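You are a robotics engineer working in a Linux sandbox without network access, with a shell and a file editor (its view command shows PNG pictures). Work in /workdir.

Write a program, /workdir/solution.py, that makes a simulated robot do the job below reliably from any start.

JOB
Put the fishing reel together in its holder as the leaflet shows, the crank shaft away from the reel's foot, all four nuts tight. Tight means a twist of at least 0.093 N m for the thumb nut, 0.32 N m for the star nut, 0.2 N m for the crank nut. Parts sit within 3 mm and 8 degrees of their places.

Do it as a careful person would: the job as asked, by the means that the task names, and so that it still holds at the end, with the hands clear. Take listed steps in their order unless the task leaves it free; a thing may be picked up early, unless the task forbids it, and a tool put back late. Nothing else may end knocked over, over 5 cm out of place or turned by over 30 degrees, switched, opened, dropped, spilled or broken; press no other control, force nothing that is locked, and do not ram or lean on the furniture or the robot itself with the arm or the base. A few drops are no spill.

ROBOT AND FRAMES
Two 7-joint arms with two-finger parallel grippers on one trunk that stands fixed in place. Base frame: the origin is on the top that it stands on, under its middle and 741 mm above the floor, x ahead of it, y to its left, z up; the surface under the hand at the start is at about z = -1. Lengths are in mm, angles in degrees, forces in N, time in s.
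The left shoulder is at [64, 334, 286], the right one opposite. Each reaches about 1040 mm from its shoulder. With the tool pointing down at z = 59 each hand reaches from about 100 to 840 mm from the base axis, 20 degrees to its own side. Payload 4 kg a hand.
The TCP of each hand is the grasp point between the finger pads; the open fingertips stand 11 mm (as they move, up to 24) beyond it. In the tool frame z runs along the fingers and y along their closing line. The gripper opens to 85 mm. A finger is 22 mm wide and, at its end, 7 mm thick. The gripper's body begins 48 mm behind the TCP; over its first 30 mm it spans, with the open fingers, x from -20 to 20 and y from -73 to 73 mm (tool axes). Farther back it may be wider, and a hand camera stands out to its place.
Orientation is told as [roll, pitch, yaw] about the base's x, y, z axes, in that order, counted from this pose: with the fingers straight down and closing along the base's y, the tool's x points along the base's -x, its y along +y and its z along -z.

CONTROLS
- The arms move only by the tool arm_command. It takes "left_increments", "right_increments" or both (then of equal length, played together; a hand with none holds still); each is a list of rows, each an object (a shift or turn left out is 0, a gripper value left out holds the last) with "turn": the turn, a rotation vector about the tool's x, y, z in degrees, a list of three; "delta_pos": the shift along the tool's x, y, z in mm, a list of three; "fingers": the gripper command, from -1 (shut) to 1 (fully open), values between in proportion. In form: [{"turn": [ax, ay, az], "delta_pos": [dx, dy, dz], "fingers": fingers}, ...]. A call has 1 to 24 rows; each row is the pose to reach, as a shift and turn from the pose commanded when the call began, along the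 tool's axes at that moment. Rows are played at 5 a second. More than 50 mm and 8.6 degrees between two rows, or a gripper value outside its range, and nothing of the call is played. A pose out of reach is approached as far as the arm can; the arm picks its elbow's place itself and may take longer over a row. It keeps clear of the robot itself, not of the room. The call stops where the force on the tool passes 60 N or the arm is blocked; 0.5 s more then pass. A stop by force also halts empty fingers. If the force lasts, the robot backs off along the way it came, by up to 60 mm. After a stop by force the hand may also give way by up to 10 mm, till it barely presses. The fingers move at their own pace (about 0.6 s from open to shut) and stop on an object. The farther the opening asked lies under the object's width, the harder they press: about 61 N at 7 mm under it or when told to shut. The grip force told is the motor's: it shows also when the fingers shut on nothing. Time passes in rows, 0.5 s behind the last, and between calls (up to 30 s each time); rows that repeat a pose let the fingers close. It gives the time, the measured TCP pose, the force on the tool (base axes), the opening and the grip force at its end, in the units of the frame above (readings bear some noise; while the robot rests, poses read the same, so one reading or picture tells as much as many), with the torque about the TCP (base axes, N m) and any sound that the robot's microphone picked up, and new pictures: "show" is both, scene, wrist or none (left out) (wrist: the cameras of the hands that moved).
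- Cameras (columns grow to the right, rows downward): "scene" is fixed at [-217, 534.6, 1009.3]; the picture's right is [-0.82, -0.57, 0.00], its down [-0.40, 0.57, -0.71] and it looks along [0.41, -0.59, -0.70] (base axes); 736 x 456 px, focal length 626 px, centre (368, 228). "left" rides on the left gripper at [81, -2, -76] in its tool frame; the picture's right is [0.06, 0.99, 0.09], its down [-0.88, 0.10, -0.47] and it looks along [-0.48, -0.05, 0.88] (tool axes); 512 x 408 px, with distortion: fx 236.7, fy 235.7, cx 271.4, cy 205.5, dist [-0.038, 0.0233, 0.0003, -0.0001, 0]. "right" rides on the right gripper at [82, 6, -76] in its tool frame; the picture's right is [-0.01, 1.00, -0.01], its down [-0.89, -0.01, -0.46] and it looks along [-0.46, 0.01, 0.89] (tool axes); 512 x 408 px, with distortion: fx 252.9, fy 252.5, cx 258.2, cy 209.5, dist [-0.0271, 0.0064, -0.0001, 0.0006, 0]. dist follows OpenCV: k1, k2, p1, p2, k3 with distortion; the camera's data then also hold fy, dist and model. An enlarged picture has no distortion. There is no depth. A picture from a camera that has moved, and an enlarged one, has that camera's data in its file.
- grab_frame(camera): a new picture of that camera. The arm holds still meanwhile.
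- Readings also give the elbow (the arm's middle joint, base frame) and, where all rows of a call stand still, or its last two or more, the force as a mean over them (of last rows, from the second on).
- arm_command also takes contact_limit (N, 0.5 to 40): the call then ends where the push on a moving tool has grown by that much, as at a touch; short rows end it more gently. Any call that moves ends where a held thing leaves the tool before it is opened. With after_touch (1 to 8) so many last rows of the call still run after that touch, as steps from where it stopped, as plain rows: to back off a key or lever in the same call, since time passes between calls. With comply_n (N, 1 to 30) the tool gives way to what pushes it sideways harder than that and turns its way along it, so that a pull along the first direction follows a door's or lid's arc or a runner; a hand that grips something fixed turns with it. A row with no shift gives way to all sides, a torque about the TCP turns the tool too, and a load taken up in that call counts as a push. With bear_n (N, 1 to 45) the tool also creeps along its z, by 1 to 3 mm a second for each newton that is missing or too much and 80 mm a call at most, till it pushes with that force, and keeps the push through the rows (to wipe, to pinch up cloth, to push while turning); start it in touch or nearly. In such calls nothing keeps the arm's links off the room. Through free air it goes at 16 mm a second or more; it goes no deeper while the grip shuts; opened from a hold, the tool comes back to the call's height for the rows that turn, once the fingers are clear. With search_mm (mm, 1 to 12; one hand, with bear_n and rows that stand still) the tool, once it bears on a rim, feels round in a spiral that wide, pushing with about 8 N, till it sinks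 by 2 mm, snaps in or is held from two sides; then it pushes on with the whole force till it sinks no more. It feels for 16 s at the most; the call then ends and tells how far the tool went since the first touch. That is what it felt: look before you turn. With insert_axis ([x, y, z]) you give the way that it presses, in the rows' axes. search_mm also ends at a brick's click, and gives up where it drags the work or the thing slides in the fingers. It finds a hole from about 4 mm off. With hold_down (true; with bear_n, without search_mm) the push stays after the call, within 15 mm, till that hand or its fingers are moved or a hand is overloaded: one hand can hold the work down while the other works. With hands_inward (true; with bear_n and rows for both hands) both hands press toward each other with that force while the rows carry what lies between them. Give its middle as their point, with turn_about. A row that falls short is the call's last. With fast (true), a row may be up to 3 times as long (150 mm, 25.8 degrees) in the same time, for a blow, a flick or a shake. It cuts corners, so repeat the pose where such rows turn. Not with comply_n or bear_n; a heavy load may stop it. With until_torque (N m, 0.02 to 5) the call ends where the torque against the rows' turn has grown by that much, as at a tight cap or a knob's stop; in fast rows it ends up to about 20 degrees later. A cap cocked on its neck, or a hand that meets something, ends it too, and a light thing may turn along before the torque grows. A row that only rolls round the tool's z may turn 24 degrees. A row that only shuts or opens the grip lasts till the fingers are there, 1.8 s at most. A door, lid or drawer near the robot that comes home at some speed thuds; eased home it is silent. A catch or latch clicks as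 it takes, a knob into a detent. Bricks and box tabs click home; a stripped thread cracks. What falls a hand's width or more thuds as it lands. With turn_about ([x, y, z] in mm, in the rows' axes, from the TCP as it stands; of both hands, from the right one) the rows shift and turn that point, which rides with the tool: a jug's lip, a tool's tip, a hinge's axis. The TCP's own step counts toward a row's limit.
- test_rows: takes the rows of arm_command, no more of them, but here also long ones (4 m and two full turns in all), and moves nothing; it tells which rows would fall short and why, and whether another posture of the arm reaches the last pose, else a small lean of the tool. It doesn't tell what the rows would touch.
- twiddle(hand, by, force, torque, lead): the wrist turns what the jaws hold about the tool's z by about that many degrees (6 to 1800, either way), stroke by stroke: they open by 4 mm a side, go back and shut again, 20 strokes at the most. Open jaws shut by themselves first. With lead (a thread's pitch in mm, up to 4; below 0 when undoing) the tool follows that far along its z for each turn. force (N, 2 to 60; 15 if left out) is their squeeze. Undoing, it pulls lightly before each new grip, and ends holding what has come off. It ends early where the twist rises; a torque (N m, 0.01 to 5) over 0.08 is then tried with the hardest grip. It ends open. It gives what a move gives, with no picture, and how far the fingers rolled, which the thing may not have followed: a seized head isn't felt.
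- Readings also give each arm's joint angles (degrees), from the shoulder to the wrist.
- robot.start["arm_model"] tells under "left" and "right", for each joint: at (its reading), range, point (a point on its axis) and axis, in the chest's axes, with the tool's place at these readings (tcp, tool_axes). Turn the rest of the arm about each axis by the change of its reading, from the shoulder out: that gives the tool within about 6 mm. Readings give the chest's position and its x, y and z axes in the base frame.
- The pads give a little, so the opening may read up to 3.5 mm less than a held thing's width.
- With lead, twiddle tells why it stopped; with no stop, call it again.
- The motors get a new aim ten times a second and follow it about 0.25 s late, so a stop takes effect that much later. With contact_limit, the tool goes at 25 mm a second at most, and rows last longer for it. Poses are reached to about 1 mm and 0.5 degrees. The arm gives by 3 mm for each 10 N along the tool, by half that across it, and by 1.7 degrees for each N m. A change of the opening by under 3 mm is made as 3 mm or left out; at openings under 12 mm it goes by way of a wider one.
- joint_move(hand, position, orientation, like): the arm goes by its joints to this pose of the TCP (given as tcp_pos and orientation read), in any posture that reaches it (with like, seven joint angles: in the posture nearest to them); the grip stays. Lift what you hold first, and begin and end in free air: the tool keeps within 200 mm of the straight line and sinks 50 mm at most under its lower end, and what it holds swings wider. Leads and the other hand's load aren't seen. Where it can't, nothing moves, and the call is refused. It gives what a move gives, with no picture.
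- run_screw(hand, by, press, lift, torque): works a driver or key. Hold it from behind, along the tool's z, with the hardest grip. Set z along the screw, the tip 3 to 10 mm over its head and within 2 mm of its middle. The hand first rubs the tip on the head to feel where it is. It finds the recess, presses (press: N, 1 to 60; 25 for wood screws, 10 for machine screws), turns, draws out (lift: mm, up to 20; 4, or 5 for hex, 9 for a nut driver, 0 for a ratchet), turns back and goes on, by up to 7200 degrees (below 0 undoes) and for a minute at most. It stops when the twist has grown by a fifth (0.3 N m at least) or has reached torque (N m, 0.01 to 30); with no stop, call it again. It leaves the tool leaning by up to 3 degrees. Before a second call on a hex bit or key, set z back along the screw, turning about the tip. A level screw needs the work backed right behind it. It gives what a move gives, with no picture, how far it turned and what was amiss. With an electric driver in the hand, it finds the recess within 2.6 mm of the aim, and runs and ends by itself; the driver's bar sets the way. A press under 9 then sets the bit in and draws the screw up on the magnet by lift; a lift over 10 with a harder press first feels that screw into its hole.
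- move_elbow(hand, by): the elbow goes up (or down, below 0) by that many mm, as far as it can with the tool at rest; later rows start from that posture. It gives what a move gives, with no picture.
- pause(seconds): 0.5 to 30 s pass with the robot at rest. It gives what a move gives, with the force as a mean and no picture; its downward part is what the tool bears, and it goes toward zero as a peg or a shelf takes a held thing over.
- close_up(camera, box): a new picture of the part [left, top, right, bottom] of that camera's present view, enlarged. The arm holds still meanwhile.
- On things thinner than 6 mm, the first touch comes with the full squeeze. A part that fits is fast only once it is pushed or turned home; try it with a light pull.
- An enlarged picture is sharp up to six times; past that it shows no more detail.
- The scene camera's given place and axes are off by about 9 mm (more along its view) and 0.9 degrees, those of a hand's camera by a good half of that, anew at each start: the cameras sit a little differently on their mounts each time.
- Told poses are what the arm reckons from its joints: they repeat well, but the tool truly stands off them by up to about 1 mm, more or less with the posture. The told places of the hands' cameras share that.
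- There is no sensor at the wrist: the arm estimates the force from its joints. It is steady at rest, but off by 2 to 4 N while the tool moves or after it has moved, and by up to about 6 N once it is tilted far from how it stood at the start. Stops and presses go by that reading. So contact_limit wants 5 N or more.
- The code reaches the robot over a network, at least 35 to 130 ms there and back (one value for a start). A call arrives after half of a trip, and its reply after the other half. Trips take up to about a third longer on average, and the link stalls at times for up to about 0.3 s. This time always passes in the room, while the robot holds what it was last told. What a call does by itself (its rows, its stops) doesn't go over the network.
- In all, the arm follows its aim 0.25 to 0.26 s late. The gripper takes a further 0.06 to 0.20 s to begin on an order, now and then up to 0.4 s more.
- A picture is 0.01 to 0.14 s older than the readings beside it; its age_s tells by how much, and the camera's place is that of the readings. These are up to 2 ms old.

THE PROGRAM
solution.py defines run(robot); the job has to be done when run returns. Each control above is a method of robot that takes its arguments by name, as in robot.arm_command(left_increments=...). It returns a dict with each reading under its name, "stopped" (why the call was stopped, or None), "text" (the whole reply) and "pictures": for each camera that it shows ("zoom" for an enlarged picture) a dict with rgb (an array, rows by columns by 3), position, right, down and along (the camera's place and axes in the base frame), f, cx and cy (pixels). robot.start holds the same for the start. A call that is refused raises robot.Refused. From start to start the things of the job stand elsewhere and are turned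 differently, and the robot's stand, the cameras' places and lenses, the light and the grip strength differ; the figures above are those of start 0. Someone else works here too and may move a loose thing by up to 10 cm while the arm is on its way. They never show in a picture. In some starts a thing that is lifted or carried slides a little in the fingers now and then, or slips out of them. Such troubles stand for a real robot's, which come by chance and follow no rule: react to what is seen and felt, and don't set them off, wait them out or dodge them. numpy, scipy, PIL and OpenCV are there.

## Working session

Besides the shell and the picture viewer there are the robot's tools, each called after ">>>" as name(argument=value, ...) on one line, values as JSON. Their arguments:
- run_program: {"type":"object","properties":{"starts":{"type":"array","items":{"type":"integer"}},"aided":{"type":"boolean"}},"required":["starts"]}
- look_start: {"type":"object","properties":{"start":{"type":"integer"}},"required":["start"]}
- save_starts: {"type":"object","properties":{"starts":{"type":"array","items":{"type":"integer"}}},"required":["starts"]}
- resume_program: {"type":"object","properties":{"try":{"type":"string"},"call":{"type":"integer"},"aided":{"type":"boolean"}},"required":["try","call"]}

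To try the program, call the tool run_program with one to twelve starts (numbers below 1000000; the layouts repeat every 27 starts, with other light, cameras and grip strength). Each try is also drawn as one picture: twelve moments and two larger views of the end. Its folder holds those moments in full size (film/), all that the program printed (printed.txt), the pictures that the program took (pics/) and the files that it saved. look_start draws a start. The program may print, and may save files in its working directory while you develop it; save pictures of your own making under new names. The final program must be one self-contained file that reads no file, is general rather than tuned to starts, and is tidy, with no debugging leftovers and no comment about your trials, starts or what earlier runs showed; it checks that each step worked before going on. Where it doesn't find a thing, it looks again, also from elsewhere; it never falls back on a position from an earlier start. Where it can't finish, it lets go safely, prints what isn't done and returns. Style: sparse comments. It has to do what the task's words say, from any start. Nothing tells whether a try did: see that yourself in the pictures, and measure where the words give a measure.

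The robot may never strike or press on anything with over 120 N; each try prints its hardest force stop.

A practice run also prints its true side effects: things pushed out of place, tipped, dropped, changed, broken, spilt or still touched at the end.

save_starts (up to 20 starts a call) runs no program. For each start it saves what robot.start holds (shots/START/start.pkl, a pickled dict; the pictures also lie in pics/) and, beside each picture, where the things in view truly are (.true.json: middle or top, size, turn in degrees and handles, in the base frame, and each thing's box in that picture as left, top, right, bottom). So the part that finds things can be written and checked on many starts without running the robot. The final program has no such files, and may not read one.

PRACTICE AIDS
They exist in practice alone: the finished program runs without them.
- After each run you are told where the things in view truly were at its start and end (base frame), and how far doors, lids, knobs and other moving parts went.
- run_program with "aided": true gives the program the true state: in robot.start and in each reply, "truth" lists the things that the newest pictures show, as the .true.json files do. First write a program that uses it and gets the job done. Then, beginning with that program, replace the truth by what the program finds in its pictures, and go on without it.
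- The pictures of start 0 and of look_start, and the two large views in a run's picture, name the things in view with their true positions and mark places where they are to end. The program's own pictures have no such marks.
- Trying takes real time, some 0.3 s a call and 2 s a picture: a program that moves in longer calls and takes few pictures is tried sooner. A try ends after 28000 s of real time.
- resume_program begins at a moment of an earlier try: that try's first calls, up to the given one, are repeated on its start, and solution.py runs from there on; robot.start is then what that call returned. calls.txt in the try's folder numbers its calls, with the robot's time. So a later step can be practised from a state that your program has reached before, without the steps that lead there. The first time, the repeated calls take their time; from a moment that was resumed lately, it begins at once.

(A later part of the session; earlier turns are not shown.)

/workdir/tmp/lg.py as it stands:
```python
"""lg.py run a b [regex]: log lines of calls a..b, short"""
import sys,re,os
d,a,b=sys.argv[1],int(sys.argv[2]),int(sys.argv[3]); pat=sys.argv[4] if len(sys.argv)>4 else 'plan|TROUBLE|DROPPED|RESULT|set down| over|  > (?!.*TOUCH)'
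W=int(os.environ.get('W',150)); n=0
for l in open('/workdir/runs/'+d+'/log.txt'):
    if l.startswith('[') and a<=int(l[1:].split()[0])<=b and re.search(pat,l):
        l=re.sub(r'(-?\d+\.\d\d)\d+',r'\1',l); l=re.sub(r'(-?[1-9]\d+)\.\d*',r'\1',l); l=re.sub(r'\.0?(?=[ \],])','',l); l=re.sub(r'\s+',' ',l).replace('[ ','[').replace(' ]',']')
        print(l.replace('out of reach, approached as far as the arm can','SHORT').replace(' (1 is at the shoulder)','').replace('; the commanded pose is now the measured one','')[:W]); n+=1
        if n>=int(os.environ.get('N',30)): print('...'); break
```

```bash
cd /workdir && W=200 N=70 python3 tmp/lg.py 031_start90 1 238 "calib|frame|touch|table|reel" | cut -c1-220 | grep -v surveyed | head -20; W=200 N=70 python3 tmp/lg.py 031_start90 389 440 | cut -c1-220; ls runs/031_start90/snaps | head -60
```

```text
[5 2] frame? left [389 -341 12] 0.17 0.18 
[6 2] frame? left [366 -41 12] 0.4 0.3 
[7 2] frame? left [726 305 12] 0.15 0.18 
[10 4] frame? right [388 -374 12] 0.24 0.27 
[18 29] frame? left [349 -35 12] 0.6 0.52 
[19 29] frame? left [810 189 12] 0.14 0.11 
[20 29] frame? left [379 -326 12] 0.22 0.21 
[22 30] TRUE reel frame [357 -43 56] yaw -85 tilt 0 was [] 
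[26 38] frame? right [384 -369 12] 0.24 0.28 
[27 38] frame? right [351 -45 12] 0.64 0.52 
[28 38] frame? right [628 -55 12] 0.19 0.16 
[73 88] calibrated left [0.57 -0.3 -0.04 -0.03 0.01 0.23 -2.93 1.58 -7.93 -0.24 0.18 -0.3] 0.69 
[79 104] touch left -4.06 0 [1.7 -0.3 -1.1] 
[128 162] calibrated right [1.28 -0.55 0.06 -0 -0.06 0.14 -3.46 0.12 2.11 -0.04 0.23 -0.11] 0.61 
[134 176] touch right -0.06 0 [-0.5 0.4 0.8] 
[389 477] plan left bridge plate [379 344 47] slant 0.15 spin 180 tilt 0 later 0 open 22 cost 1.14 
[404 500] plan left bridge plate [386 340 44] slant 0.56 spin 180 tilt 0 later 0 open 22 cost 0.8 
[409 509] over 0.35 [-0.37 -0.31 -1.44 0.11 0.14 1.53] z 17 | true [-5.5 3.6 -17] yaw -9 tilt 0 
0248_hoverpillar.jpg
0250_overpillar.jpg
0255_grippillar.jpg
0272_slidpillar.jpg
0277_seenpillar.jpg
0283_hoverpillar.jpg
0285_overpillar.jpg
0290_grippillar.jpg
0312_seenpillar.jpg
0316_hoverpillar.jpg
0318_overpillar.jpg
0323_grippillar.jpg
0345_seenpillar.jpg
0362_hoverspool.jpg
0364_overspool.jpg
0369_gripspool.jpg
0389_seenspool.jpg
0404_hoverbridge_plate.jpg
0407_hoverbridge_plate.jpg
0409_overbridge_plate.jpg
0414_gripbridge_plate.jpg
0422_slidbridge_plate.jpg
0423_reel.jpg
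0425_slidbridge_plate.jpg
0426_reel.jpg
0431_slidbridge_plate.jpg
0432_reel.jpg
0435_reel.jpg
0441_reel.jpg
0444_reel.jpg
0450_reel.jpg
0453_reel.jpg
0459_reel.jpg
0462_reel.jpg
0468_reel.jpg
0471_reel.jpg
0474_slidbridge_plate.jpg
0477_reel.jpg
0480_reel.jpg
0486_reel.jpg
0489_reel.jpg
0495_reel.jpg
0498_reel.jpg
0504_reel.jpg
0507_reel.jpg
0513_reel.jpg
0516_reel.jpg
0522_reel.jpg
0525_reel.jpg
0529_slidbridge_plate.jpg
0540_slidbridge_plate.jpg
0561_hoverbridge_plate.jpg
0563_overbridge_plate.jpg
0568_gripbridge_plate.jpg
0577_reel.jpg
0580_reel.jpg
0586_reel.jpg
0589_reel.jpg
0595_reel.jpg
0598_reel.jpg
```

```bash
cd /workdir && cat tmp/lg.py; awk -F'[][ ]' '$2>=389 && $2<=470' runs/031_start90/log.txt | cut -c1-200 | head -70
```

```text
"""lg.py run a b [regex]: log lines of calls a..b, short"""
import sys,re,os
d,a,b=sys.argv[1],int(sys.argv[2]),int(sys.argv[3]); pat=sys.argv[4] if len(sys.argv)>4 else 'plan|TROUBLE|DROPPED|RESULT|set down| over|  > (?!.*TOUCH)'
W=int(os.environ.get('W',150)); n=0
for l in open('/workdir/runs/'+d+'/log.txt'):
    if l.startswith('[') and a<=int(l[1:].split()[0])<=b and re.search(pat,l):
        l=re.sub(r'(-?\d+\.\d\d)\d+',r'\1',l); l=re.sub(r'(-?[1-9]\d+)\.\d*',r'\1',l); l=re.sub(r'\.0?(?=[ \],])','',l); l=re.sub(r'\s+',' ',l).replace('[ ','[').replace(' ]',']')
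        print(l.replace('out of reach, approached as far as the arm can','SHORT').replace(' (1 is at the shoulder)','').replace('; the commanded pose is now the measured one','')[:W]); n+=1
        if n>=int(os.environ.get('N',30)): print('...'); break
[389 477]     twin spool 0.06 0.64 0.86 | true [-0.4 -0.2  0.2] yaw -0 tilt 0
[389 477]   seen 0.64 [-0.12 -0.1   0.44  0.02 -0.07 -0.  ] | true [-0.4 -0.2  0.2] yaw 0 tilt 0
[389 477] STEP 4 bridge plate
[389 477]  plan left bridge plate [379.24 344.74  47.18] slant 0.15 spin 180 tilt 0 later 0 open 22 cost 1.14 
[391 481]       hop right 20.2 1.7 0.24 0.92
[392 482]       hop right 13.8 1.5 0.34 0.87
[393 485]       hop right 35.5 2.9 14.4 0.64
[394 488]       hop right 42.6 2.6 1.3 0.27
[399 495]       hop left 11.2 1.7 9.14 0.5
[400 496]       hop left 14.7 1.5 9.14 1.15
[401 498]       hop left 15.3 1.5 1.54 0.98
[404 500]   hover 0.49 [ 6.96 -4.19 -2.83 -0.42  0.17  9.61]
[404 500]  plan left bridge plate [386.28 340.8   44.35] slant 0.56 spin 180 tilt 0 later 0 open 22 cost 0.8 
[407 505]   hover 0.48 [ 0.59  0.74 -1.77 -0.47 -0.13  0.14]
[409 509]   gap 16.99
[409 509]   over 0.35 [-0.37 -0.31 -1.44  0.11  0.14  1.53] z 17.75 | true [ -5.5   3.6 -17.1] yaw -9 tilt 0
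[414 516]   gripped 7.6 0.34 [-0.02  0.39  0.01 -1.36 -0.04 -0.68] bias [-0.13  0.01  0.17  0.   -0.14  0.44] at [-0.15  0.47 10.21]
[417 518]       TRUE bridge plate [423. 125.  82.] yaw -73.0 tilt 2 was []
[417 521]       hop left 32.2 2.1 0.45 0.7
[418 522]       hop left 8.7 1.2 0.95 0.37
[419 522]       TRUE spacer pillar [311. -52.  49.] yaw 144.0 tilt 4 was [[314.0, -47.0, 70.0], [314.0, -47.0, 48.0]]
[419 522]       TRUE spacer pillar [345.  -8.  53.] yaw 99.0 tilt 4 was [[314.0, -47.0, 48.0], [311.0, -52.0, 49.0]]
[419 522]       TRUE line spool [349. -47.  54.] yaw -137.0 tilt 4 was [[353.0, -44.0, 64.0], [352.0, -44.0, 51.0]]
[419 522]       TRUE bridge plate [386.   9. 134.] yaw -88.0 tilt 3 was []
[419 522]       TRUE reel frame [354. -46.  60.] yaw -83.0 tilt 4 was [[357.0, -43.0, 56.0]]
[419 523]       hop left 15.8 1.4 1.47 3.9
[420 523]       TRUE spacer pillar [312. -75.  48.] yaw -178.0 tilt 17 was [[311.0, -52.0, 49.0], [345.0, -8.0, 53.0]]
[420 523]       TRUE spacer pillar [366. -80.  61.] yaw -15.0 tilt 17 was [[345.0, -8.0, 53.0], [312.0, -75.0, 48.0]]
[420 523]       TRUE spacer pillar [315. -21.  59.] yaw 137.0 tilt 17 was [[312.0, -75.0, 48.0], [366.0, -80.0, 61.0]]
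[420 523]       TRUE line spool [337. -52.  62.] yaw -100.0 tilt 24 was [[352.0, -44.0, 51.0], [349.0, -47.0, 54.0]]
[420 523]       TRUE bridge plate [352. -39. 134.] yaw -95.0 tilt 3 was [[386.0, 9.0, 134.0]]
[420 523]       TRUE reel frame [343. -49.  69.] yaw -49.0 tilt 17 was [[357.0, -43.0, 56.0], [354.0, -46.0, 60.0]]
[422 525]   in hand 7.6 0.55 [-5.81 -0.6  16.19  2.15 -0.26  0.7 ] | true [  1.4   5.4 -16.2] yaw -10 tilt 3
[422 525]   SLID bridge plate 0.55 0.34 [-5.81 -0.6  16.19  2.15 -0.26  0.7 ]
[423 525]   reel [-2.26  1.95  0.02  0.    0.    0.2 ] 0.28 | true [-12.3  -7.4  13.4] yaw 36 tilt 17
[424 525]       TRUE spacer pillar [314. -24.  62.] yaw 136.0 tilt 20 was [[366.0, -80.0, 61.0], [315.0, -21.0, 59.0]]
[425 528]       TRUE bridge plate [351. -46. 141.] yaw -95.0 tilt 1 was [[386.0, 9.0, 134.0], [352.0, -39.0, 134.0]]
[425 528]   in hand 7.6 0.62 [-0.42  0.09  1.44  0.45 -0.77  1.4 ] | true [ 0.8 -0.5 -1.3] yaw -10 tilt 1
[425 528]   SLID bridge plate 0.62 0.34 [-0.42  0.09  1.44  0.45 -0.77  1.4 ]
[426 528]   reel [-3.08  0.77 -0.    0.    0.    0.49] 0.23 | true [-12.5  -9.3  15.4] yaw 36 tilt 20
[427 529]   aimed [ 0.11 -1.38 98.68 -0.06 -0.05  0.07]
[428 529]       TRUE bridge plate [352. -44. 136.] yaw -93.0 tilt 0 was [[352.0, -39.0, 134.0], [351.0, -46.0, 141.0]]
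[428 531]     > stopped in row 8 (left hand): TOUCH
[429 531]   in hand 7.6 0.64 [-0.39  0.17  0.2   0.12  0.01  0.76] | true [ 0.5 -0.6  0.5] yaw -8 tilt 0
[429 531]   down 35.94 sag -0.2 [-0.57 -1.65 96.14  0.07  0.03 -0.49] [ 2.3  1.9 -2.9]
[429 531]   RETRY 35.94
[430 531]       TRUE spacer pillar [319. -75.  53.] yaw -149.0 tilt 10 was [[315.0, -21.0, 59.0], [314.0, -24.0, 62.0]]
[430 531]       TRUE spacer pillar [370. -54.  49.] yaw 12.0 tilt 10 was [[314.0, -24.0, 62.0], [319.0, -75.0, 53.0]]
[430 531]       TRUE spacer pillar [299. -25.  62.] yaw 163.0 tilt 10 was [[319.0, -75.0, 53.0], [370.0, -54.0, 49.0]]
[430 531]       TRUE line spool [337. -41.  59.] yaw -76.0 tilt 15 was [[349.0, -47.0, 54.0], [337.0, -52.0, 62.0]]
[430 531]       TRUE reel frame [337. -36.  64.] yaw -22.0 tilt 10 was [[354.0, -46.0, 60.0], [343.0, -49.0, 69.0]]
[431 533]   in hand 7.6 0.6 [-0.72 -0.06  0.02  0.1  -0.07  1.98] | true [-0.  -0.6  0.2] yaw -8 tilt 0
[431 533]   SLID bridge plate 0.6 0.34 [-0.72 -0.06  0.02  0.1  -0.07  1.98]
[432 533]   reel [-0.42  0.51 -0.04 -0.   -0.   -4.35] 0.11 | true [-20.1   7.4   8.5] yaw 67 tilt 10
[434 534]   in hand 7.6 0.62 [ 0.55  0.06  0.22 -0.01 -0.11 -1.12] | true [0.6 0.2 1. ] yaw -6 tilt 1
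[435 534]   reel [-1.22  0.27 -0.    0.   -0.   -1.67] 0.1 | true [-19.3   7.4   8.4] yaw 65 tilt 10
[436 536]   aimed [-0.14  0.12 98.24 -0.04  0.18 -0.06]
[437 538]     > stopped in row 8 (left hand): TOUCH
[438 538]   in hand 7.6 0.6 [-0.09  0.05 -0.07 -0.08  0.08  0.2 ] | true [ 0.9 -0.3  0.8] yaw -7 tilt 1
[438 538]   down 35.79 sag -0.2 [ 0.96  0.45 95.99  0.18 -0.21  0.05] [1.6 0.  1.5]
[438 538]   RETRY 35.79
[440 539]   in hand 7.6 0.6 [ 0.09  0.03 -0.05 -0.2   0.05 -0.07] | true [-0.1 -0.3  0.2] yaw -7 tilt 0
[441 539]   reel [-0.87 -0.04  0.01 -0.   -0.   -2.52] 0.13 | true [-19.7   7.8   8.4] yaw 65 tilt 10
[442 539]       TRUE bridge plate [354. -44. 143.] yaw -92.0 tilt 0 was [[351.0, -46.0, 141.0], [352.0, -44.0, 136.0]]
[443 541]   in hand 7.6 0.59 [-0.49 -0.04 -0.21 -0.39  0.16  1.14] | true [ 0.6 -0.5  0.2] yaw -7 tilt 0
[444 541]   reel [-1.79 -1.45 -0.03  0.   -0.   -2.01] 0.13 | true [-17.8  10.2   8.4] yaw 64 tilt 10
[445 542]   aimed [-0.11  0.08 99.01 -0.22  0.28 -0.1 ]
[446 544]     > stopped in row 8 (left hand): TOUCH
[447 544]   in hand 7.6 0.6 [ 0.02  0.04  0.01 -0.09  0.1  -0.03] | true [0.2 0.1 0.1] yaw -6 tilt 0
[447 544]   down 36.39 sag -0.2 [ 0.16  1.32 96.59 -0.02  0.29 -0.1 ] [ 1.7 -0.6 -0.2]
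```

```bash
cd /workdir && python3 - <<'E'
import cv2,numpy as np
fs=['0409_overbridge_plate','0414_gripbridge_plate','0422_slidbridge_plate','0423_reel','0425_slidbridge_plate','0426_reel']
ims=[cv2.resize(cv2.imread('runs/031_start90/snaps/%s.jpg'%f),(480,480)) for f in fs]
cv2.imwrite('tmp/o.png',np.vstack([np.hstack(ims[:3]),np.hstack(ims[3:])]))
E
```

```text
(no output)
```

View /workdir/tmp/o.png

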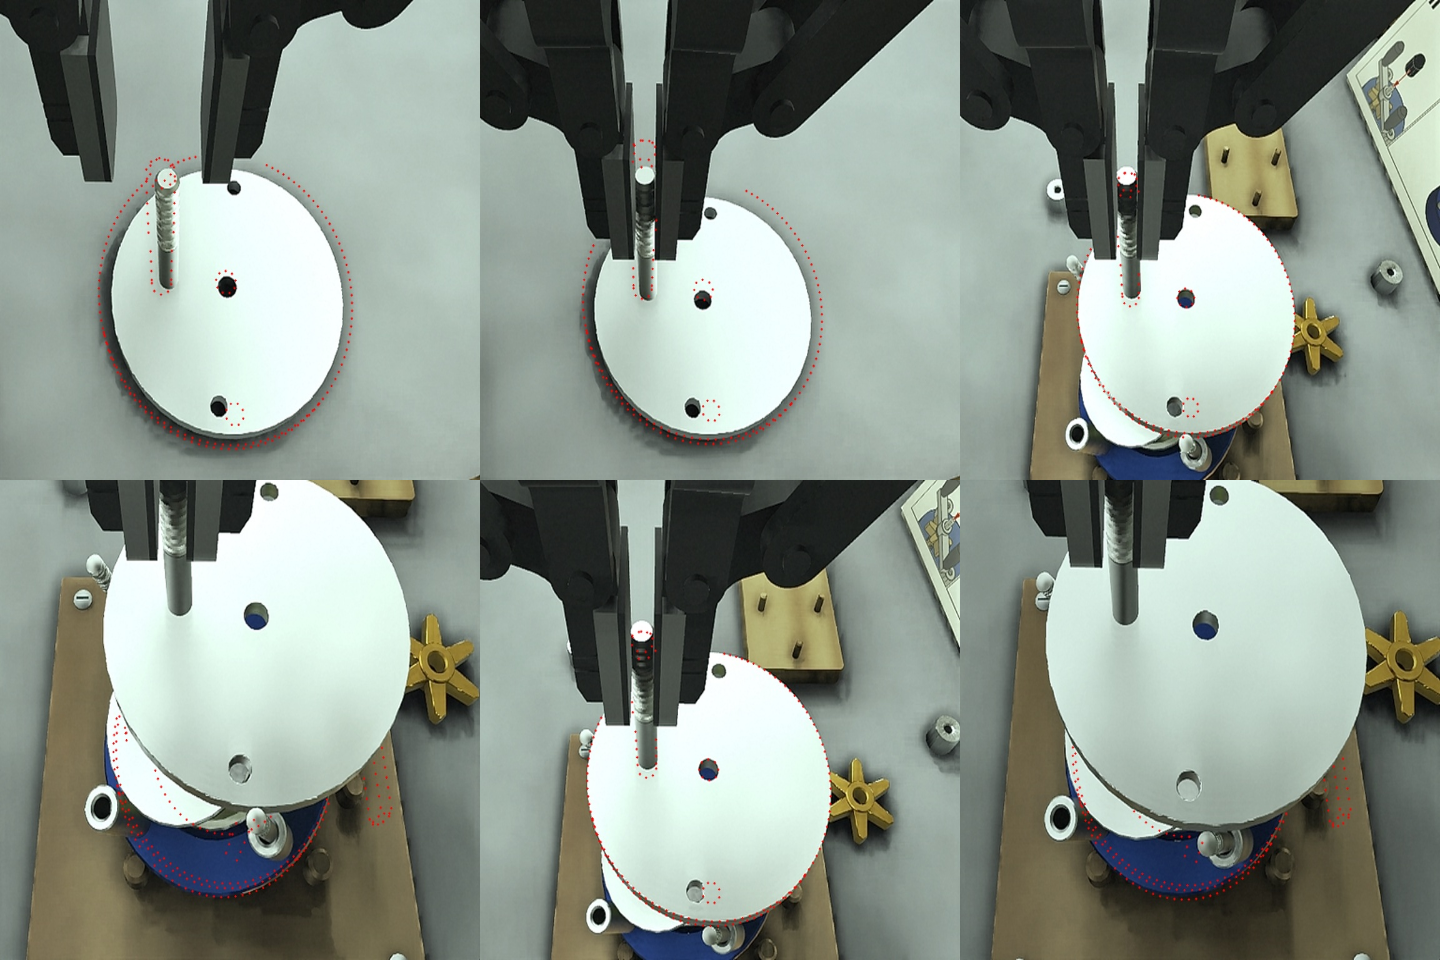

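```bash
cd /workdir; cat src/g_finding.py
```

```text
from f_bench import *  #DEV


# ---------------------------------------------------------------- finding things

CELL = 50
FAINT, LIKELY, FAIR, SURE = 0.16, 0.25, 0.35, 0.42


def matches(views, shapes, poses, reach, step):
    """The scores and poses, best first, at which the shapes agree with the views within reach of any of the poses."""
    shifts = lattice(reach, step)
    scores = np.array([np.mean([agreement(view, shape, T, shifts, step) for view in views for shape in shapes], axis=0)
                       for T in poses])
    while scores.max() > -1:
        i, j = np.unravel_index(scores.argmax(), scores.shape)
        yield float(scores[i, j]), pose(shifts[j]) @ poses[i]
        scores[:, norm(shifts - shifts[j], axis=1) < 2.5 * step] = -1


def best_match(views, shapes, poses, reach, step):
    return next(matches(views, shapes, poses, reach, step))


def refine(views, shapes, T, spread, reaches, about=(0, 0, 0)):
    def moved(x):
        return nudge(T @ pose(about), x) @ inv(pose(about))

    pairs = list(product(views, shapes))
    return moved(fit(pairs, lambda x: len(pairs) * [moved(x)], spread, reaches)[0])


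def spun(kind, T, period, step):
    """T turned about the vertical through the part's middle, in turns that move its rim by step."""
    period = 360 if 10 < slant(T) < 170 else period
    count = max(1, round(np.radians(period) * kind.extent / step))
    middle = pose(apply(T, kind.middle))
    return [middle @ rz(period * k / count) @ inv(middle) @ T for k in range(count)]


def tinted(view, kind, T, shifts):
    uv = view.project(apply(T, kind.spots) + shifts[:, None])
    return sample(view.colours[kind.colour].view(np.uint8), uv).mean(1) > 0.45


def settle(views, kind, T, rise, lean):
    """The part as the views show it, given roughly where it is."""
    step = max(kind.step / 3.5, 2 * views[0].scale(T[:3, 3]), kind.extent / 40)
    if kind.sketch is not kind.shape:
        count = round(np.radians(kind.period) * kind.radius / step)
        _, T = best_match(views, [kind.shape], [T @ rz(kind.period * k / count) for k in range(count)], 3, step)
    T = refine(views, [kind.shape], T, (3, 3, rise, lean, lean, 5), (1.5 * kind.step, 1.5 * step, 0.7), kind.middle)
    scores = []
    for view in views:
        own = refine([view], [kind.shape], T, (1, 1, 0.3, 0.1, 0.1, 0.1), (1.5, 0.7)) if views[1:] else T
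        scores.append(likeness(view, kind.shape, own) * (1 if tinted(view, kind, own, np.zeros((1, 3)))[0] else 0.7))
    return Thing(kind, T, float(np.mean(scores)))


def evidence(views, thing):
    """Rates one pose of a part against others: the more edges it explains, and the steadier it lies, the better."""
    edges = sum(len(thing.shape.edges(thing.local(view.eye), 1)[0]) for view in views)
    return thing.score * edges ** 0.3 * (1 + 0.15 * thing.kind.rests_at(slant(thing.T)))


def locate(views, kind, T, reach, spin=True, rise=1, lean=0.3):
    """The part as the views show it, sought within reach of T: turned any way round if it may spin,
    about rise above or below, and tipped by about lean."""
    toward = unit(sum(view.eye - T[:3, 3] for view in views))
    poses = [pose(d * toward) @ P for P in (spun(kind, T, kind.sketch_period, 2 * kind.step) if spin else [T])
             for d in ((-8, 0, 8, 16) if rise > 4 else (0,))]
    if lean > 2:
        _, level = best_match(views, [kind.sketch], poses, reach, kind.step)
        poses = [nudge(level @ pose(kind.middle), np.r_[0, 0, 0, angle * heading(way)]) @ pose(-kind.middle)
                 for angle in (12, 25, 38) for way in range(0, 360, 30)]
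        poses = [pose((apply(level - P, kind.shape.skin))[:, 2].max() * toward) @ P for P in poses]
    peaks = list(islice(matches(views, [kind.sketch], poses, reach, kind.step), 3))
    thing = max((settle(views, kind, P, rise, lean) for score, P in peaks if score > peaks[0][0] - 0.1), key=scoring)
    if kind.mirror:
        sunk = (kind.bottom(thing.T) - kind.bottom(thing.T @ kind.reversal)) * (rise < 4)
        turned = settle(views, kind, pose(sunk * toward / toward[2]) @ thing.T @ kind.reversal, rise, lean)
        if thing.score > LIKELY: log('    twin', kind.name, slant(thing.T), thing.score, evidence(views, turned) / evidence(views, thing), truly(kind, thing.T))  #LOG
        thing = turned if evidence(views, turned) > 1.06 * evidence(views, thing) else thing
    thing.T = kind.aligned(thing.T, T)
    return thing


def suspects(view, kind, rest, cell, ground):
    """The best score and pose for such a part within a cell of the bench."""
    shifts = lattice(CELL / 2, kind.step)
    shifts[:, 2] = ground(cell + shifts) - cell[2]
    T = pose(cell) @ kind.resting(rx(rest))
    shifts, best = shifts[view.shows(apply(T, kind.middle) + 2 * Z + shifts)], (0, None)
    for P in spun(kind, T, kind.sketch_period, 2.5 * kind.step) if len(shifts) else ():
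        likely = shifts[tinted(view, kind, P, shifts)]
        if len(likely):
            scores = agreement(view, kind.sketch, P, likely, kind.step, 60, screened=False)
            if scores.max() > best[0]:
                best = scores.max(), pose(likely[scores.argmax()]) @ P
    return best


def busy(view, cell):
    uv = view.project(cell + 10 * Z + lattice(0.7 * CELL, 1.5))
    return np.percentile(norm(sample(view.directions(2), uv / 2), axis=1), 99) > 0.55


def overlap(a, b):
    return {a.kind, b.kind} != {BLOCK, SPOOL} and a.sunk_in([b]) + b.sunk_in([a]) > 0


def large_first(kinds):
    return sorted(set(kinds), key=lambda kind: (kind is not SPOOL, -kind.radius))


class Finder(Bench):
    def __init__(self, robot, wanted):
        super().__init__(robot)
        self.wanted, self.overviews, self.stands, self.decoys = wanted, [], [], []

    def cells(self):
        points = lattice(600, CELL) + (self.frame[:3, 3] * FLAT if self.reel else [300, 0, 0]) + self.table * Z
        if not self.leaflet:
            return points[(points[:, 0] > 0) & (points[:, 0] < 500)]
        depth = self.leaflet.local(points)[:, 1]
        points = points[(depth > -700) & (depth < (140 if self.cartons else -60))]
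        for carton in self.cartons:
            points = points[carton.shape.distance(carton.local(points + 50 * Z)) > -CELL / 2]
        return points

    def overview(self, arm):
        view, cells = arm.enlarge(), self.cells()
        view.screens += self.trunk + self.other(arm).links()
        cells = cells[view.shows(cells)]
        if len(cells) > 12:
            view.grey = arm.grey = np.median(sample(view.smooth, view.project(cells)), axis=0)
        self.overviews = self.overviews[:30] + [view]
        return view

    def sight_frame(self, arm):
        """Blue things in the arm's view, rated by how well they pass for the frame on its square holder."""
        wide, shapes = self.overview(arm), [DISH, HOLDER.shape]
        _, _, stats, middles = cv2.connectedComponentsWithStats(wide.colours["blue"].astype(np.uint8))
        for i in 1 + np.argsort(-stats[1:, 4])[:3]:
            spot = wide.on_level(middles[i], self.table + BOARD + 12) - 12 * Z
            if stats[i, 4] > 150 and norm(spot) < 900:
                view = arm.look(spot + 20 * Z, 130)
                _, T = best_match([view], shapes, [pose(spot) @ rz(a) for a in range(0, 90, 5)], 32, 4)
                T = refine([view], shapes, T, (8, 8, 10, 0.7, 0.7, 4), (7, 4, 2))
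                score, T = best_match([view], shapes, [T], 0, 2.5)
                log('  frame?', arm.name, spot, score, _)  #LOG
                yield score, T

    def find_frame(self):
        sightings = []
        for arm in self.arms:
            arm.line(up(390 - arm.aim[2, 3]) @ arm.aim, 30, OPEN, rest=True)
            sightings += self.sight_frame(arm)
        for arm in self.arms:
            T = arm.placed([np.clip(arm.coordinates(arm.aim)[0], -20, 20), 270, 400, 0, 0, 0, 0])
            arm.reach(T, arm.posture(T))
        for (azimuth, yaw), arm in product(((-25, 125), (-25, -125), (30, -125), (30, 125)), self.arms):
            if len(self.overviews) > 3 and max((score for score, _ in sightings), default=0) > 0.45:
                break
            self.travel(arm, arm.placed([arm.side * azimuth, 260, 390, 0, 0, 0, arm.side * yaw]))
            sightings += self.sight_frame(arm)
        score, T = max(sightings, key=first, default=(0, None))
        if score < 0.32:
            raise Trouble("the reel frame was not found")
        self.frame = pose(T[:3, 3] * FLAT + (self.table + BOARD) * Z) @ rz(bearing(T[:, 0]))
        self.reel, self.holder = [Thing(FRAME, np.eye(4))], Thing(HOLDER, self.frame)

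    def find_leaflet(self):
        views = self.overviews + [View(self.robot.grab_frame(camera="scene")["pictures"]["scene"])]
        around = [self.frame @ rz(a) @ pose((0, 330, -BOARD)) for a in range(0, 360, 3)]
        _, T = best_match(views, [LEAFLET.shape], around, 128, 8)
        log('  leaflet', _, six(T))  #LOG
        self.leaflet = Thing(LEAFLET, T)
        self.measure_leaflet()

    def measure_leaflet(self):
        T = up(self.table - self.leaflet.T[2, 3]) @ self.leaflet.T
        self.leaflet.T = refine(self.overviews, [LEAFLET.shape], T, (10, 10, 0.1, 0.01, 0.01, 3), (12, 8, 5))

    def calibrate(self, arm):
        """Measures the frame and how the camera sits on the hand, from pictures all round and a touch."""
        centre, views = self.frame[:3, 3], []
        middle = arm.coordinates(tool(centre + 140 * Z, 0))
        turn = 1 if arm.coordinates(arm.aim)[6] > 0 else -1
        for out, rise, yaw in ((0, 80, 130), (0, 0, 130), (0, 0, 45), (0, 0, -45), (0, 0, -130), (55, 0, -80), (-55, 0, -80)):
            c = np.r_[middle[0], min(middle[1], 640) + out, middle[2] + rise, 0, 0, 0, turn * yaw]
            c[2] += max(0, 230 - c[1])
            self.send(arm, arm.placed(c), OPEN)
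            views.append(arm.look(centre + 30 * Z, 95))
            self.overview(arm)
            self.cruise = 0

        def placing(x):
            error = inv(pose(x[6:9], x[9:]))
            return [view.T @ error @ inv(view.told) @ nudge(self.frame, x) for view in views]

        def pixels(poses):
            return np.ravel([view.project(apply(T, 15 * Z)) for view, T in zip(views, poses)])

        spread = np.array([10, 10, 0.5, 0.1, 0.1, 3, 6, 6, 8, 0.6, 0.6, 0.6])
        seen = pixels(best_match([view], [DISH], [self.frame], 45, 3)[1] for view in views)
        x = least_squares(lambda x: np.r_[(pixels(placing(x)) - seen) / 3, x / spread], 0 * spread,
                          loss="soft_l1", x_scale=spread).x
        x, _ = fit([(view, DISH) for view in views], placing, spread, (8, 5, 3, 2), x)
        scores = [sum(agreement(view, FRAME.shape, T @ rz(yaw), np.zeros((1, 3)), 3, 400)[0]
                      for view, T in zip(views[::2], placing(x)[::2])) for yaw in range(0, 360, 3)]
        self.frame = self.frame @ rz(3 * np.argmax(scores))
        x, quality = fit([(view, FRAME.shape) for view in views], placing, spread, (4, 2, 1, 1), x)
        log('  calibrated', arm.name, x, quality)  #LOG
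        if quality < 0.45:
            raise Trouble("the reel frame could not be measured")
        arm.correction, self.frame = pose(x[6:9], x[9:]), nudge(self.frame, x)
        self.touch_rod(arm)
        self.cruise = LOOKOUT - 25
        for view in views + self.overviews:
            view.T = view.told @ view.arm.correction
        level = pose(self.frame[:3, 3]) @ rz(bearing(self.frame[:, 0]))
        _, T = best_match(views[::2], [HOLDER.shape], [level @ rz(a) for a in range(-44, 45, 2)], 3, 3)
        self.holder.T = refine(views, [HOLDER.shape], T, (3, 3, 0.01, 0.01, 0.01, 2), (4, 2))
        self.table = self.frame[2, 3] - BOARD

    def touch_rod(self, arm):
        """Pictures leave open how high the cameras sit; a fingertip laid on a rod's end settles that."""
        yaw = bearing(-arm.aim[:, 0])
        rods = [tool(apply(self.frame, (*at, FRAME.height)), yaw) @ pose((0, 3, -tip(0))) for at in (ROD_A, ROD_B)]
        T = min(rods, key=arm.strain)
        if arm.strain(up(30) @ T) > 0.97 or arm.strain(T) > 0.97:
            return
        self.travel(arm, up(30) @ T, 0)
        if arm.feel(up(-14) @ T, 2) and arm.rise(4) and arm.feel(up(-8) @ arm.aim, 0.7):
            error = arm.T[2, 3] - T[2, 3]
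            log('  touch', arm.name, error, arm.width, arm.force)  #LOG
            self.frame = up(error) @ self.frame
            for each in self.arms:
                each.correction = inv(each.mount) @ up(-error) @ each.mount @ each.correction
        arm.rise(30)

    def lookouts(self, cells, height=LOOKOUT):
        """Poses high over the bench, each with the cells that its camera would show well."""
        obstacles, bodies = self.obstacles(), [body for body in self.bodies(self.loose + self.reel) if body is not self.holder]
        for arm, azimuth, radius, yaw in product(self.arms, range(-140, 141, 20), (220, 360, 500), range(-100, 101, 50)):
            T = arm.placed([azimuth, radius, self.table + height, 0, 0, 0, yaw])
            if arm.side * azimuth >= -80 and gaps(arm.balls([T], OPEN), obstacles).min() > 40:
                eye, uv = arm.camera(T)[:3, 3], arm.pixels(T, cells)
                shown = ((uv > 22) & (uv < np.array(arm.lens["rgb"].shape[1::-1]) - 22)).all(1)
                shown &= unit(eye - cells)[:, 2] > 0.72
                shown[shown] = in_sight(eye, cells[shown] + 10 * Z, bodies + [Body(finger_shape(OPEN), T)])
                yield arm, T, shown

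    def ground(self, points, without=()):
        """The height at which a part would rest at each point."""
        heights = [np.full(len(points), self.table)]
        for body in self.bodies(without):
            flat = isinstance(body, Thing) and body.kind in (HOLDER, BLOCK, FRAME, PLATE, COVER) and slant(body.T) < 5
            if flat and norm(points - body.centre, axis=1).min() < 170:
                heights.append(body.T[2, 3] + body.shape.top(body.local(points)))
        return np.max(heights, axis=0)

    def note(self, thing):
        """Keeps a sighting, unless the same spot or all parts of its kind are better accounted for."""
        def worth(t):
            return t.score + min(t.kind.extent, 50) / 400

        rivals = [t for t in self.loose if overlap(t, thing)]
        if thing.score > LIKELY and all(worth(t) < worth(thing) for t in rivals):
            self.loose = [t for t in self.loose if t not in rivals] + [thing]
            spare = self.known(thing.kind)[self.wanted.count(thing.kind):]
            self.loose = [t for t in self.loose if t not in spare]

    def known(self, kind):
        return sorted((t for t in self.loose if t.kind is kind), key=scoring, reverse=True)

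    def missing(self, kind):
        return self.wanted.count(kind) - sum(t.score > SURE for t in self.known(kind))

    def recognise(self, views, kind, T, reach):
        """The part within reach of T; it is taken as turned, raised or tipped only if that fits clearly better."""
        thing = Thing(kind, T, 0)
        for good, better, freedom in ((1, 0, (False, 1, 0.3)), (0.6, 0.05, (True, 1, 0.3)),
                                      (0.55, 0.08, (True, 6, 0.3)), (SURE, 0.13, (True, 3, 8))):
            if thing.score < good:
                other = locate(views, kind, T, reach, *freedom)
                raised = kind.bottom(other.T) - self.table
                possible = -4 < raised < (6 if kind is BLOCK else 140) and other.sunk_in(self.bodies(self.loose)) < 0.1
                if possible and other.score > thing.score + better:
                    thing = other
        return thing

    def examine(self, arm, kind, T, reach, without=()):
        view = self.look(arm, apply(T, kind.middle), kind.extent + reach + 2, without)
        return self.recognise([view], kind, T, reach), view

    def identify(self, views, kind, place):
        """The part near this place, in whichever way it lies."""
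        spot = pose(place * FLAT + self.ground(place[None])[0] * Z)
        things = [self.recognise(views, kind, spot @ kind.resting(rx(rest)), 14) for rest in (0, *kind.rests)]
        log('   poses', *[np.array([slant(t.T), t.score, evidence(views, t)]) for t in things])  #LOG
        return max(things, key=lambda thing: evidence(views, thing))

    def study(self, thing):
        """Looks at a part from three sides, to learn how it lies and whether it is that part at all."""
        def merit(lookout):
            arm, T, shown = lookout
            ray = arm.camera(T)[:3, 3] - place
            apart = min([norm(unit(ray) - unit(view.eye - place)) for view in views] + [0.7])
            return 5 * shown[0] + 2 * apart - norm(ray) / 600 - norm(change(arm.aim, T)) / 900

        self.loose.remove(thing)
        kind, place, views = thing.kind, thing.middle, []
        lookouts = [lookout for height in (230, LOOKOUT) for lookout in self.lookouts(place[None], height)]
        for _ in range(6):
            if len(views) < 3:
                arm, T, _ = lookouts.pop(np.argmax([merit(lookout) for lookout in lookouts]))
                with suppress(Trouble):
                    self.send(arm, T, OPEN)
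                    views.append(self.look(arm, place, kind.extent + 20, [t for t in self.loose if t.score < SURE]))
        seen = self.identify(views, kind, place) if views else thing
        seen.certain = True
        log('  studied', kind.name, slant(thing.T), thing.score, '->', slant(seen.T), seen.score, seen.middle, truly(kind, seen.T)); [snap('study%d' % i + kind.name, v, [(seen.shape, seen.T)]) for i, v in enumerate(views)]  #LOG
        self.note(seen)
        if seen.score < SURE:
            self.decoys.append(thing)

    def scan(self, arm, cells, sought):
        """Searches these cells from where the arm stands, for each (kind, rest) that is still missing."""
        wide, uv = self.overview(arm), arm.pixels(arm.T, cells + 10 * Z)
        middles = np.array([*product((0.195, 0.5, 0.805), repeat=2)]) * arm.lens["rgb"].shape[1::-1]
        nearest = norm(uv[:, None] - middles, axis=2).argmin(1)
        tiles = {i: arm.enlarge(*middles[i], 80) for i in set(nearest)}
        cells = [(cell, tiles[i]) for cell, i in zip(cells, nearest) if busy(tiles[i], cell)]
        for kind, rest in sought:
            if self.missing(kind) <= 0:
                continue
            screens = self.bodies([t for t in self.loose if t.score < SURE]) + self.other(arm).links() + self.decoys
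            for view in [wide, *tiles.values()]:
                view.screens[1:] = screens
            found = [suspects(wide if kind.radius > 25 else tile, kind, rest, cell, self.ground) for cell, tile in cells]
            tried = []
            for _, T in sorted((f for f in found if f[0] > 0.2), key=lambda f: -f[0]):
                doubtful = [t for t in self.loose if t.score < SURE]
                taken = any(overlap(t, Thing(kind, T)) for t in self.loose + tried if t not in doubtful)
                if not taken and self.missing(kind) > 0 and len(tried) < 2 + 2 * self.wanted.count(kind):
                    tried.append(Thing(kind, T))
                    thing, view = self.examine(arm, kind, T, 7, doubtful)
                    if thing.score > LIKELY: log('    suspect', kind.name, rest, _, thing.score, thing.middle)  #LOG
                    if not any(overlap(decoy, thing) for decoy in self.decoys):
                        self.note(thing)
        wide.screens[1:] = self.trunk + self.other(arm).links()

    def search(self, sought, stands, near=None, least=0):
        """Looks over the bench, or round one place, from fresh lookouts till nothing sought is missing."""
        cells = self.cells()
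        centre, reach = (self.frame[:3, 3], 420) if near is None else (near, 110)
        weights = np.exp(-(norm((cells - centre) * FLAT, axis=1) / reach) ** 2)
        cells, weights = cells[weights > 0.07], weights[weights > 0.07]
        lookouts = list(self.lookouts(cells))
        for count in range(stands):
            if count >= least and all(self.missing(kind) <= 0 for kind, _ in sought):
                break

            def gain(lookout):
                arm, T, shown = lookout
                used = sum(norm(arm.camera(T)[:3, 3] - eye) < 90 for eye in self.stands[-8:])
                return weights[shown].sum() * 0.6 ** used * np.exp(-norm(change(arm.aim, T)) / 3000)

            arm, T, shown = max(lookouts, key=gain)
            self.stands.append(arm.camera(T)[:3, 3])
            log('  stand', arm.name, arm.coordinates(T), shown.sum(), [k.name for k, r in sought if not r and self.missing(k) > 0])  #LOG
            try:
                self.send(arm, T, OPEN)
            except Trouble:
                continue
            self.scan(arm, cells[shown], sought)
            weights[shown] *= 0.12

    def find_cartons(self):
        """The cartons beside the leaflet: footprints that look brown from all sides, taken as tall."""
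        grid = np.mgrid[-850:850:8, -300:200:8, 4:5]
        points = apply(self.leaflet.T, grid.reshape(3, -1).T)
        votes = np.zeros(len(points))
        for view in self.overviews:
            mask = cv2.morphologyEx(view.colours["brown"].view(np.uint8), cv2.MORPH_CLOSE, np.ones((7, 7)))
            mask = ndimage.binary_fill_holes(mask).view(np.uint8)
            seen, seen_above = (view.shows(p) & in_sight(view.eye, p, [self.leaflet]) for p in (points, points + 65 * Z))
            brown, brown_above = (sample(mask, view.project(p)) > 0 for p in (points, points + 65 * Z))
            votes += seen * ((brown & (brown_above | ~seen_above)) - 0.55)
        filled = (votes > 0) & (self.ground(points) < self.table + 5)
        labels, count = ndimage.label(ndimage.binary_opening(filled.reshape(grid.shape[1:3]), np.ones((3, 3))))
        feet = [points[labels.ravel() == i + 1] for i in range(count)]
        self.cartons = [Body(Shape().prism(foot[ConvexHull(foot[:, :2]).vertices, :2], -20, 305), up(self.table))
                        for foot in feet if len(foot) > 70 and self.leaflet.local(foot)[:, 1].max() > -50]

    def survey(self):
        self.find_frame()
        self.find_leaflet()
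        for arm in self.arms:
            self.calibrate(arm)
        self.measure_leaflet()
        self.search([(kind, 0) for kind in large_first(self.wanted)] + [(SPOOL, 22), (PILLAR, 90), (BLOCK, 0)], 6, least=3)
        for thing in self.loose:
            thing.certain = thing.score > SURE and slant(thing.T) < 5
        self.find_cartons()
        self.cruise = 80
        for thing in list(filter(self.on_reel, self.loose)):
            if thing in self.loose:
                self.study(thing)
        log('surveyed', six(self.frame), *[(t.kind.name, round(t.score, 2), t.middle.round().tolist()) for t in self.loose])  #LOG

    def find(self, kind, near=None):
        """The known parts of this kind, after a search where need be: first round the place where one was lost."""
        for place, stands in [(near, 3), (near, 2)] * (near is not None) + [(None, 6), (None, 6), (None, 0)]:
            for thing in self.known(kind):
                if not thing.certain and thing in self.loose:
                    self.study(thing)
            if self.missing(kind) <= 0 or place is None and any(thing.score > FAIR for thing in self.known(kind)):
                break
            self.search([(kind, rest) for rest in (0, *kind.rests)], stands, place)
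        self.decoys = []
        return self.known(kind)

    def review(self, place):
        """Looks again for the parts round a place, any of which may have been moved."""
        things = [thing for thing in self.loose if norm(thing.middle - place) < 140]
        for thing in things:
            thing.score, thing.certain = LIKELY, False
        kinds = large_first(thing.kind for thing in things)
        self.search([(kind, 0) for kind in kinds] + [(kind, rest) for kind in kinds for rest in kind.rests], 3, place)
```

```bash
cd /workdir && cat src/d_vision.py; grep -n "bridge plate" runs/031_start90/log.txt | grep -v surveyed | head -12 | cut -c1-200
```

```text
from c_parts import *  #DEV


# ---------------------------------------------------------------- pictures

def camera_pose(picture):
    T = np.eye(4)
    T[:3] = np.c_[picture["right"], picture["down"], picture["along"], picture["position"]]
    T[:3, :3] = Rotation.from_matrix(T[:3, :3]).as_matrix()
    return T


def sample(image, uv):
    uv = np.asarray(uv, np.float32)
    flat = uv.reshape(len(uv), -1, 2)
    out = [cv2.remap(image, flat[i:i + 30000], None, cv2.INTER_LINEAR, borderMode=cv2.BORDER_REPLICATE)
           for i in range(0, len(flat), 30000)]
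    return np.concatenate(out).reshape(uv.shape[:-1] + image.shape[2:])


class View:
    """An enlarged picture; screens are the bodies known to stand in it."""

    def __init__(self, picture, correction=np.eye(4), grey=140):
        self.rgb, self.f = picture["rgb"], picture["f"]
        self.centre = np.array([picture["cx"], picture["cy"]])
        self.told = camera_pose(picture)
        self.T = self.told @ correction
        self.grey, self.screens, self.fields = grey, [], {}

    @property
    def eye(self):
        return self.T[:3, 3]

    def pixels(self, local):
        return self.centre + self.f * local[..., :2] / np.maximum(local[..., 2:], 1)

    def project(self, points):
        return self.pixels(apply(inv(self.T), points))

    def on_level(self, uv, z):
        ray = self.T[:3, :3] @ np.r_[(uv - self.centre) / self.f, 1]
        return self.eye + ray * (z - self.eye[2]) / min(ray[2], -0.01)

    def inside(self, uv, border=3):
        return ((uv > border) & (uv < np.array(self.rgb.shape[1::-1]) - 1 - border)).all(-1)

    def shows(self, points):
        return self.inside(self.project(points)) & in_sight(self.eye, points, self.screens)

    def behind(self, bodies):
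        twin = copy(self)
        twin.screens = self.screens + bodies
        return twin

    def scale(self, point):
        """Millimetres to the pixel at that point."""
        return max(apply(inv(self.T), point)[2], 30) / self.f

    @cached_property
    def smooth(self):
        return cv2.GaussianBlur(self.rgb.astype(np.float32), (0, 0), 0.7)

    @cached_property
    def grain(self):
        steps = norm(self.smooth[::3, 2::3] - self.smooth[::3, :-2:3], axis=2) / 2
        return max(float(np.percentile(steps, 40)), 0.5)

    @cached_property
    def colours(self):
        """Masks of the colours, judged against the bench's grey."""
        r, g, b = ((cv2.blur(self.rgb, (3, 3)) + np.float32(5)) / np.float32(self.grey)).transpose(2, 0, 1)
        blue, brown = (b > 1.35 * r) & (b > 1.15 * g), (r > 1.25 * b) & (r > 1.02 * g)
        return {"blue": blue, "brown": brown, "black": (g < 0.48) & ~blue & ~brown, "grey": (g > 0.44) & ~blue & ~brown}

    def directions(self, shrink):
        """The edges' directions as doubled angles, in the picture made smaller by that factor."""
        if shrink not in self.fields:
            small = cv2.resize(self.rgb.astype(np.float32), None, fx=1 / shrink, fy=1 / shrink,
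                               interpolation=cv2.INTER_AREA)
            gx, gy = cv2.Sobel(small, -1, 1, 0) / 8, cv2.Sobel(small, -1, 0, 1) / 8
            xx, yy, xy = (gx * gx).sum(2), (gy * gy).sum(2), (gx * gy).sum(2)
            level = xx + yy + 0.3 * cv2.GaussianBlur(xx + yy, (0, 0), 1.5)
            level += max(8 * float(np.percentile(level, 30)), 12)
            field = np.dstack([(xx - yy) / level, 2 * xy / level])
            field[[0, -1]] = field[:, [0, -1]] = 0
            self.fields[shrink] = field
        return self.fields[shrink]

    def crossings(self, uv, normal, reach):
        """Offsets and strengths of the picture's edges along each normal."""
        t = np.arange(-reach - 2, reach + 3)
        across = normal[:, ::-1] * [1, -1]
        line = uv[:, None] + t[:, None] * normal[:, None]
        a, b, c = (sample(self.smooth, line + k * across[:, None]) for k in (-1.3, 0, 1.3))
        profile = (a + b + c) / 3
        slope = norm(profile[:, 2:] - profile[:, :-2], axis=2) / 2
        skew = norm(c - a, axis=2)[:, 2:-2] / 2.6
        left, mid, right = slope[:, :-2], slope[:, 1:-1], slope[:, 2:]
        peak = (mid > left) & (mid >= right)
        strength = peak * mid ** 2 / (mid ** 2 + 6 * skew ** 2 + (3 * self.grain) ** 2)
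        strength = np.maximum(strength - 0.15, 0) / 0.85
        offset = t[2:-2] + peak * 0.5 * (right - left) / np.maximum(2 * mid - left - right, 1e-6)
        best = np.argsort(-strength, axis=1)[:, :6]
        return np.take_along_axis(offset, best, 1), np.take_along_axis(strength, best, 1)


def visible_edges(view, shape, T, spacing=5):
    """Edge points in the shape's frame, with their pixels and their normals in the picture."""
    points, tangents = shape.edges(apply(inv(T), view.eye), spacing * view.scale(T[:3, 3]))
    seen = view.shows(apply(T, points))
    points, tangents = points[seen], tangents[seen]
    uv = view.project(apply(T, points))
    along = unit(view.project(apply(T, points + 0.1 * tangents)) - uv)
    return points, uv, along[:, ::-1] * [1, -1]


def shrinking(view, T, step):
    return 2 ** (max(0, round(2 * np.log2(step / 1.6 / view.scale(T[:3, 3])))) / 2)


def agreement(view, shape, T, shifts, step, most=150, screened=True):
    """How well the picture's edges run like the shape's, for T moved by each of shifts (step apart)."""
    shrink = shrinking(view, T, step)
    points, tangents = shape.edges(apply(inv(T), view.eye), 1.5 * step)
    seen = in_sight(view.eye, apply(T, points), view.screens if screened else [])
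    if seen.sum() < max(8, 0.2 * len(seen)):
        return np.zeros(len(shifts))
    chosen = np.nonzero(seen)[0][np.unique(np.linspace(0, seen.sum() - 1, most).astype(int))]
    local = inv(view.T) @ T
    points, tangents = apply(local, points[chosen]), tangents[chosen] @ local[:3, :3].T
    a, b = unit(view.pixels(points + 0.1 * tangents) - view.pixels(points)).T
    wanted = np.c_[b * b - a * a, -2 * a * b].astype(np.float32).ravel() / len(a) * min(1, 0.4 + float(seen.mean()))
    lens = np.array([[view.f, 0, view.centre[0] + 0.5 - shrink / 2],
                     [0, view.f, view.centre[1] + 0.5 - shrink / 2], [0, 0, shrink]])
    own = (lens @ points.T).astype(np.float32)
    moved = (lens @ (shifts @ view.T[:3, :3]).T).astype(np.float32)
    out = []
    for i in range(0, len(shifts), 2000):
        u, v, w = moved[:, i:i + 2000, None] + own[:, None]
        w = np.maximum(w, 1)
        found = cv2.remap(view.directions(shrink), u / w, v / w, cv2.INTER_LINEAR)
        out.append(found.reshape(len(w), -1) @ wanted)
    return np.concatenate(out)


def likeness(view, shape, T):
    """How well the shape's edges show in the picture, from 0 to about 0.7; they must do so in all directions."""
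    shrink = shrinking(view, T, 0.55)
    points, uv, normal = visible_edges(view, shape, T, 3 * shrink)
    share = len(points) / max(len(shape.edges(apply(inv(T), view.eye), 3 * shrink * view.scale(T[:3, 3]))[0]), 1)
    if len(points) < 12:
        return 0.
    a, b = normal.T
    met = (sample(view.directions(shrink), (uv + 0.5) / shrink - 0.5) * np.c_[a * a - b * b, 2 * a * b]).sum(1)
    rates = np.linalg.eigvals(np.linalg.solve(normal.T @ normal + np.eye(2), normal.T @ (normal * met[:, None]))).real
    return float(np.sqrt(rates.clip(0).prod())) * min(1, 0.5 + share, 3 * share)


def fit(pairs, placing, spread, reaches=(1.5, 0.6), start=None):
    """Finds the numbers x for which placing(x), a pose for each (view, shape) pair, best lays the
    shapes on the pictures' edges. Gives x and the share of edges that are met."""
    spread = np.array(spread, float)
    x = np.zeros(len(spread)) if start is None else np.array(start, float)
    prior = np.diag(spread ** -2.)
    for reach in reaches:
        poses = placing(x)
        nudged = [placing(x + 0.01 * e) for e in np.eye(len(x))]
        rows = []
        for i, (view, shape) in enumerate(pairs):
            points, uv, normal = visible_edges(view, shape, poses[i])
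            if len(points):
                pixels = int(np.clip(reach / view.scale(poses[i][:3, 3]), 4, 60))
                rates = [((view.project(apply(T[i], points)) - uv) * normal).sum(1) / 0.01 for T in nudged]
                rows.append((np.array(rates).T, *view.crossings(uv, normal, pixels), np.full(len(uv), pixels)))
        if sum(len(r[0]) for r in rows) < 12:
            return x, 0.
        J, offset, strength, pixels = (np.concatenate(c) for c in zip(*rows))
        step = np.zeros(len(x))
        for k in np.linspace(0, 1.2, 16).clip(0, 1):
            sigma = (pixels / 2.5) ** (1 - k)
            miss = offset - (J @ step)[:, None]
            pull = strength * np.exp(-0.5 * (miss / sigma[:, None]) ** 2)
            total = pull.sum(1)
            weight = 0.3 * total / (total + 0.2) / sigma ** 2
            H = J.T @ (J * weight[:, None]) + prior
            error = (pull * miss).sum(1) / (total + 1e-9)
            step += 1.3 * np.linalg.solve(H, J.T @ (weight * error) - prior @ (x + step))
        x = x + step
    met = (strength * np.exp(-0.5 * (miss / 1.3) ** 2)).max(1)
    return x, float(met.mean())
47:[135 178]   stand right [ 40.   360.   361.89   0.     0.    -0.   -50.  ] 137 ['spool', 'block', 'crank', 'bridge plate', 'gear cover', 'star nut', 'large gear', 'drag collar', 'crank nut', 'thumb
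55:[155 186]     suspect bridge plate 0 0.30760273 0.4 [382.27 328.96  37.36]
56:[156 186]     suspect bridge plate 0 0.23345199 0.38 [383.35 323.33  43.52]
81:[174 186]   stand right [  0.   360.   361.89   0.     0.    -0.     0.  ] 137 ['bridge plate']
82:[187 220]   stand left [-20.   220.   361.89   0.     0.    -0.   -50.  ] 103 ['bridge plate']
85:[203 239]     suspect bridge plate 0 0.5276079 0.41 [376.25 340.14  42.48]
86:[205 239]   stand right [-20.   360.   361.89   0.     0.    -0.   -50.  ] 118 ['bridge plate']
89:[224 265]   stand left [  0.   220.   361.89  -0.     0.     0.    50.  ] 114 ['bridge plate']
91:[238 278]     suspect bridge plate 0 0.5740025 0.44 [379.24 344.74  47.18]
205:[389 477] STEP 4 bridge plate
206:[389 477]  plan left bridge plate [379.24 344.74  47.18] slant 0.15 spin 180 tilt 0 later 0 open 22 cost 1.14 
215:[404 500]  plan left bridge plate [386.28 340.8   44.35] slant 0.56 spin 180 tilt 0 later 0 open 22 cost 0.8 
```

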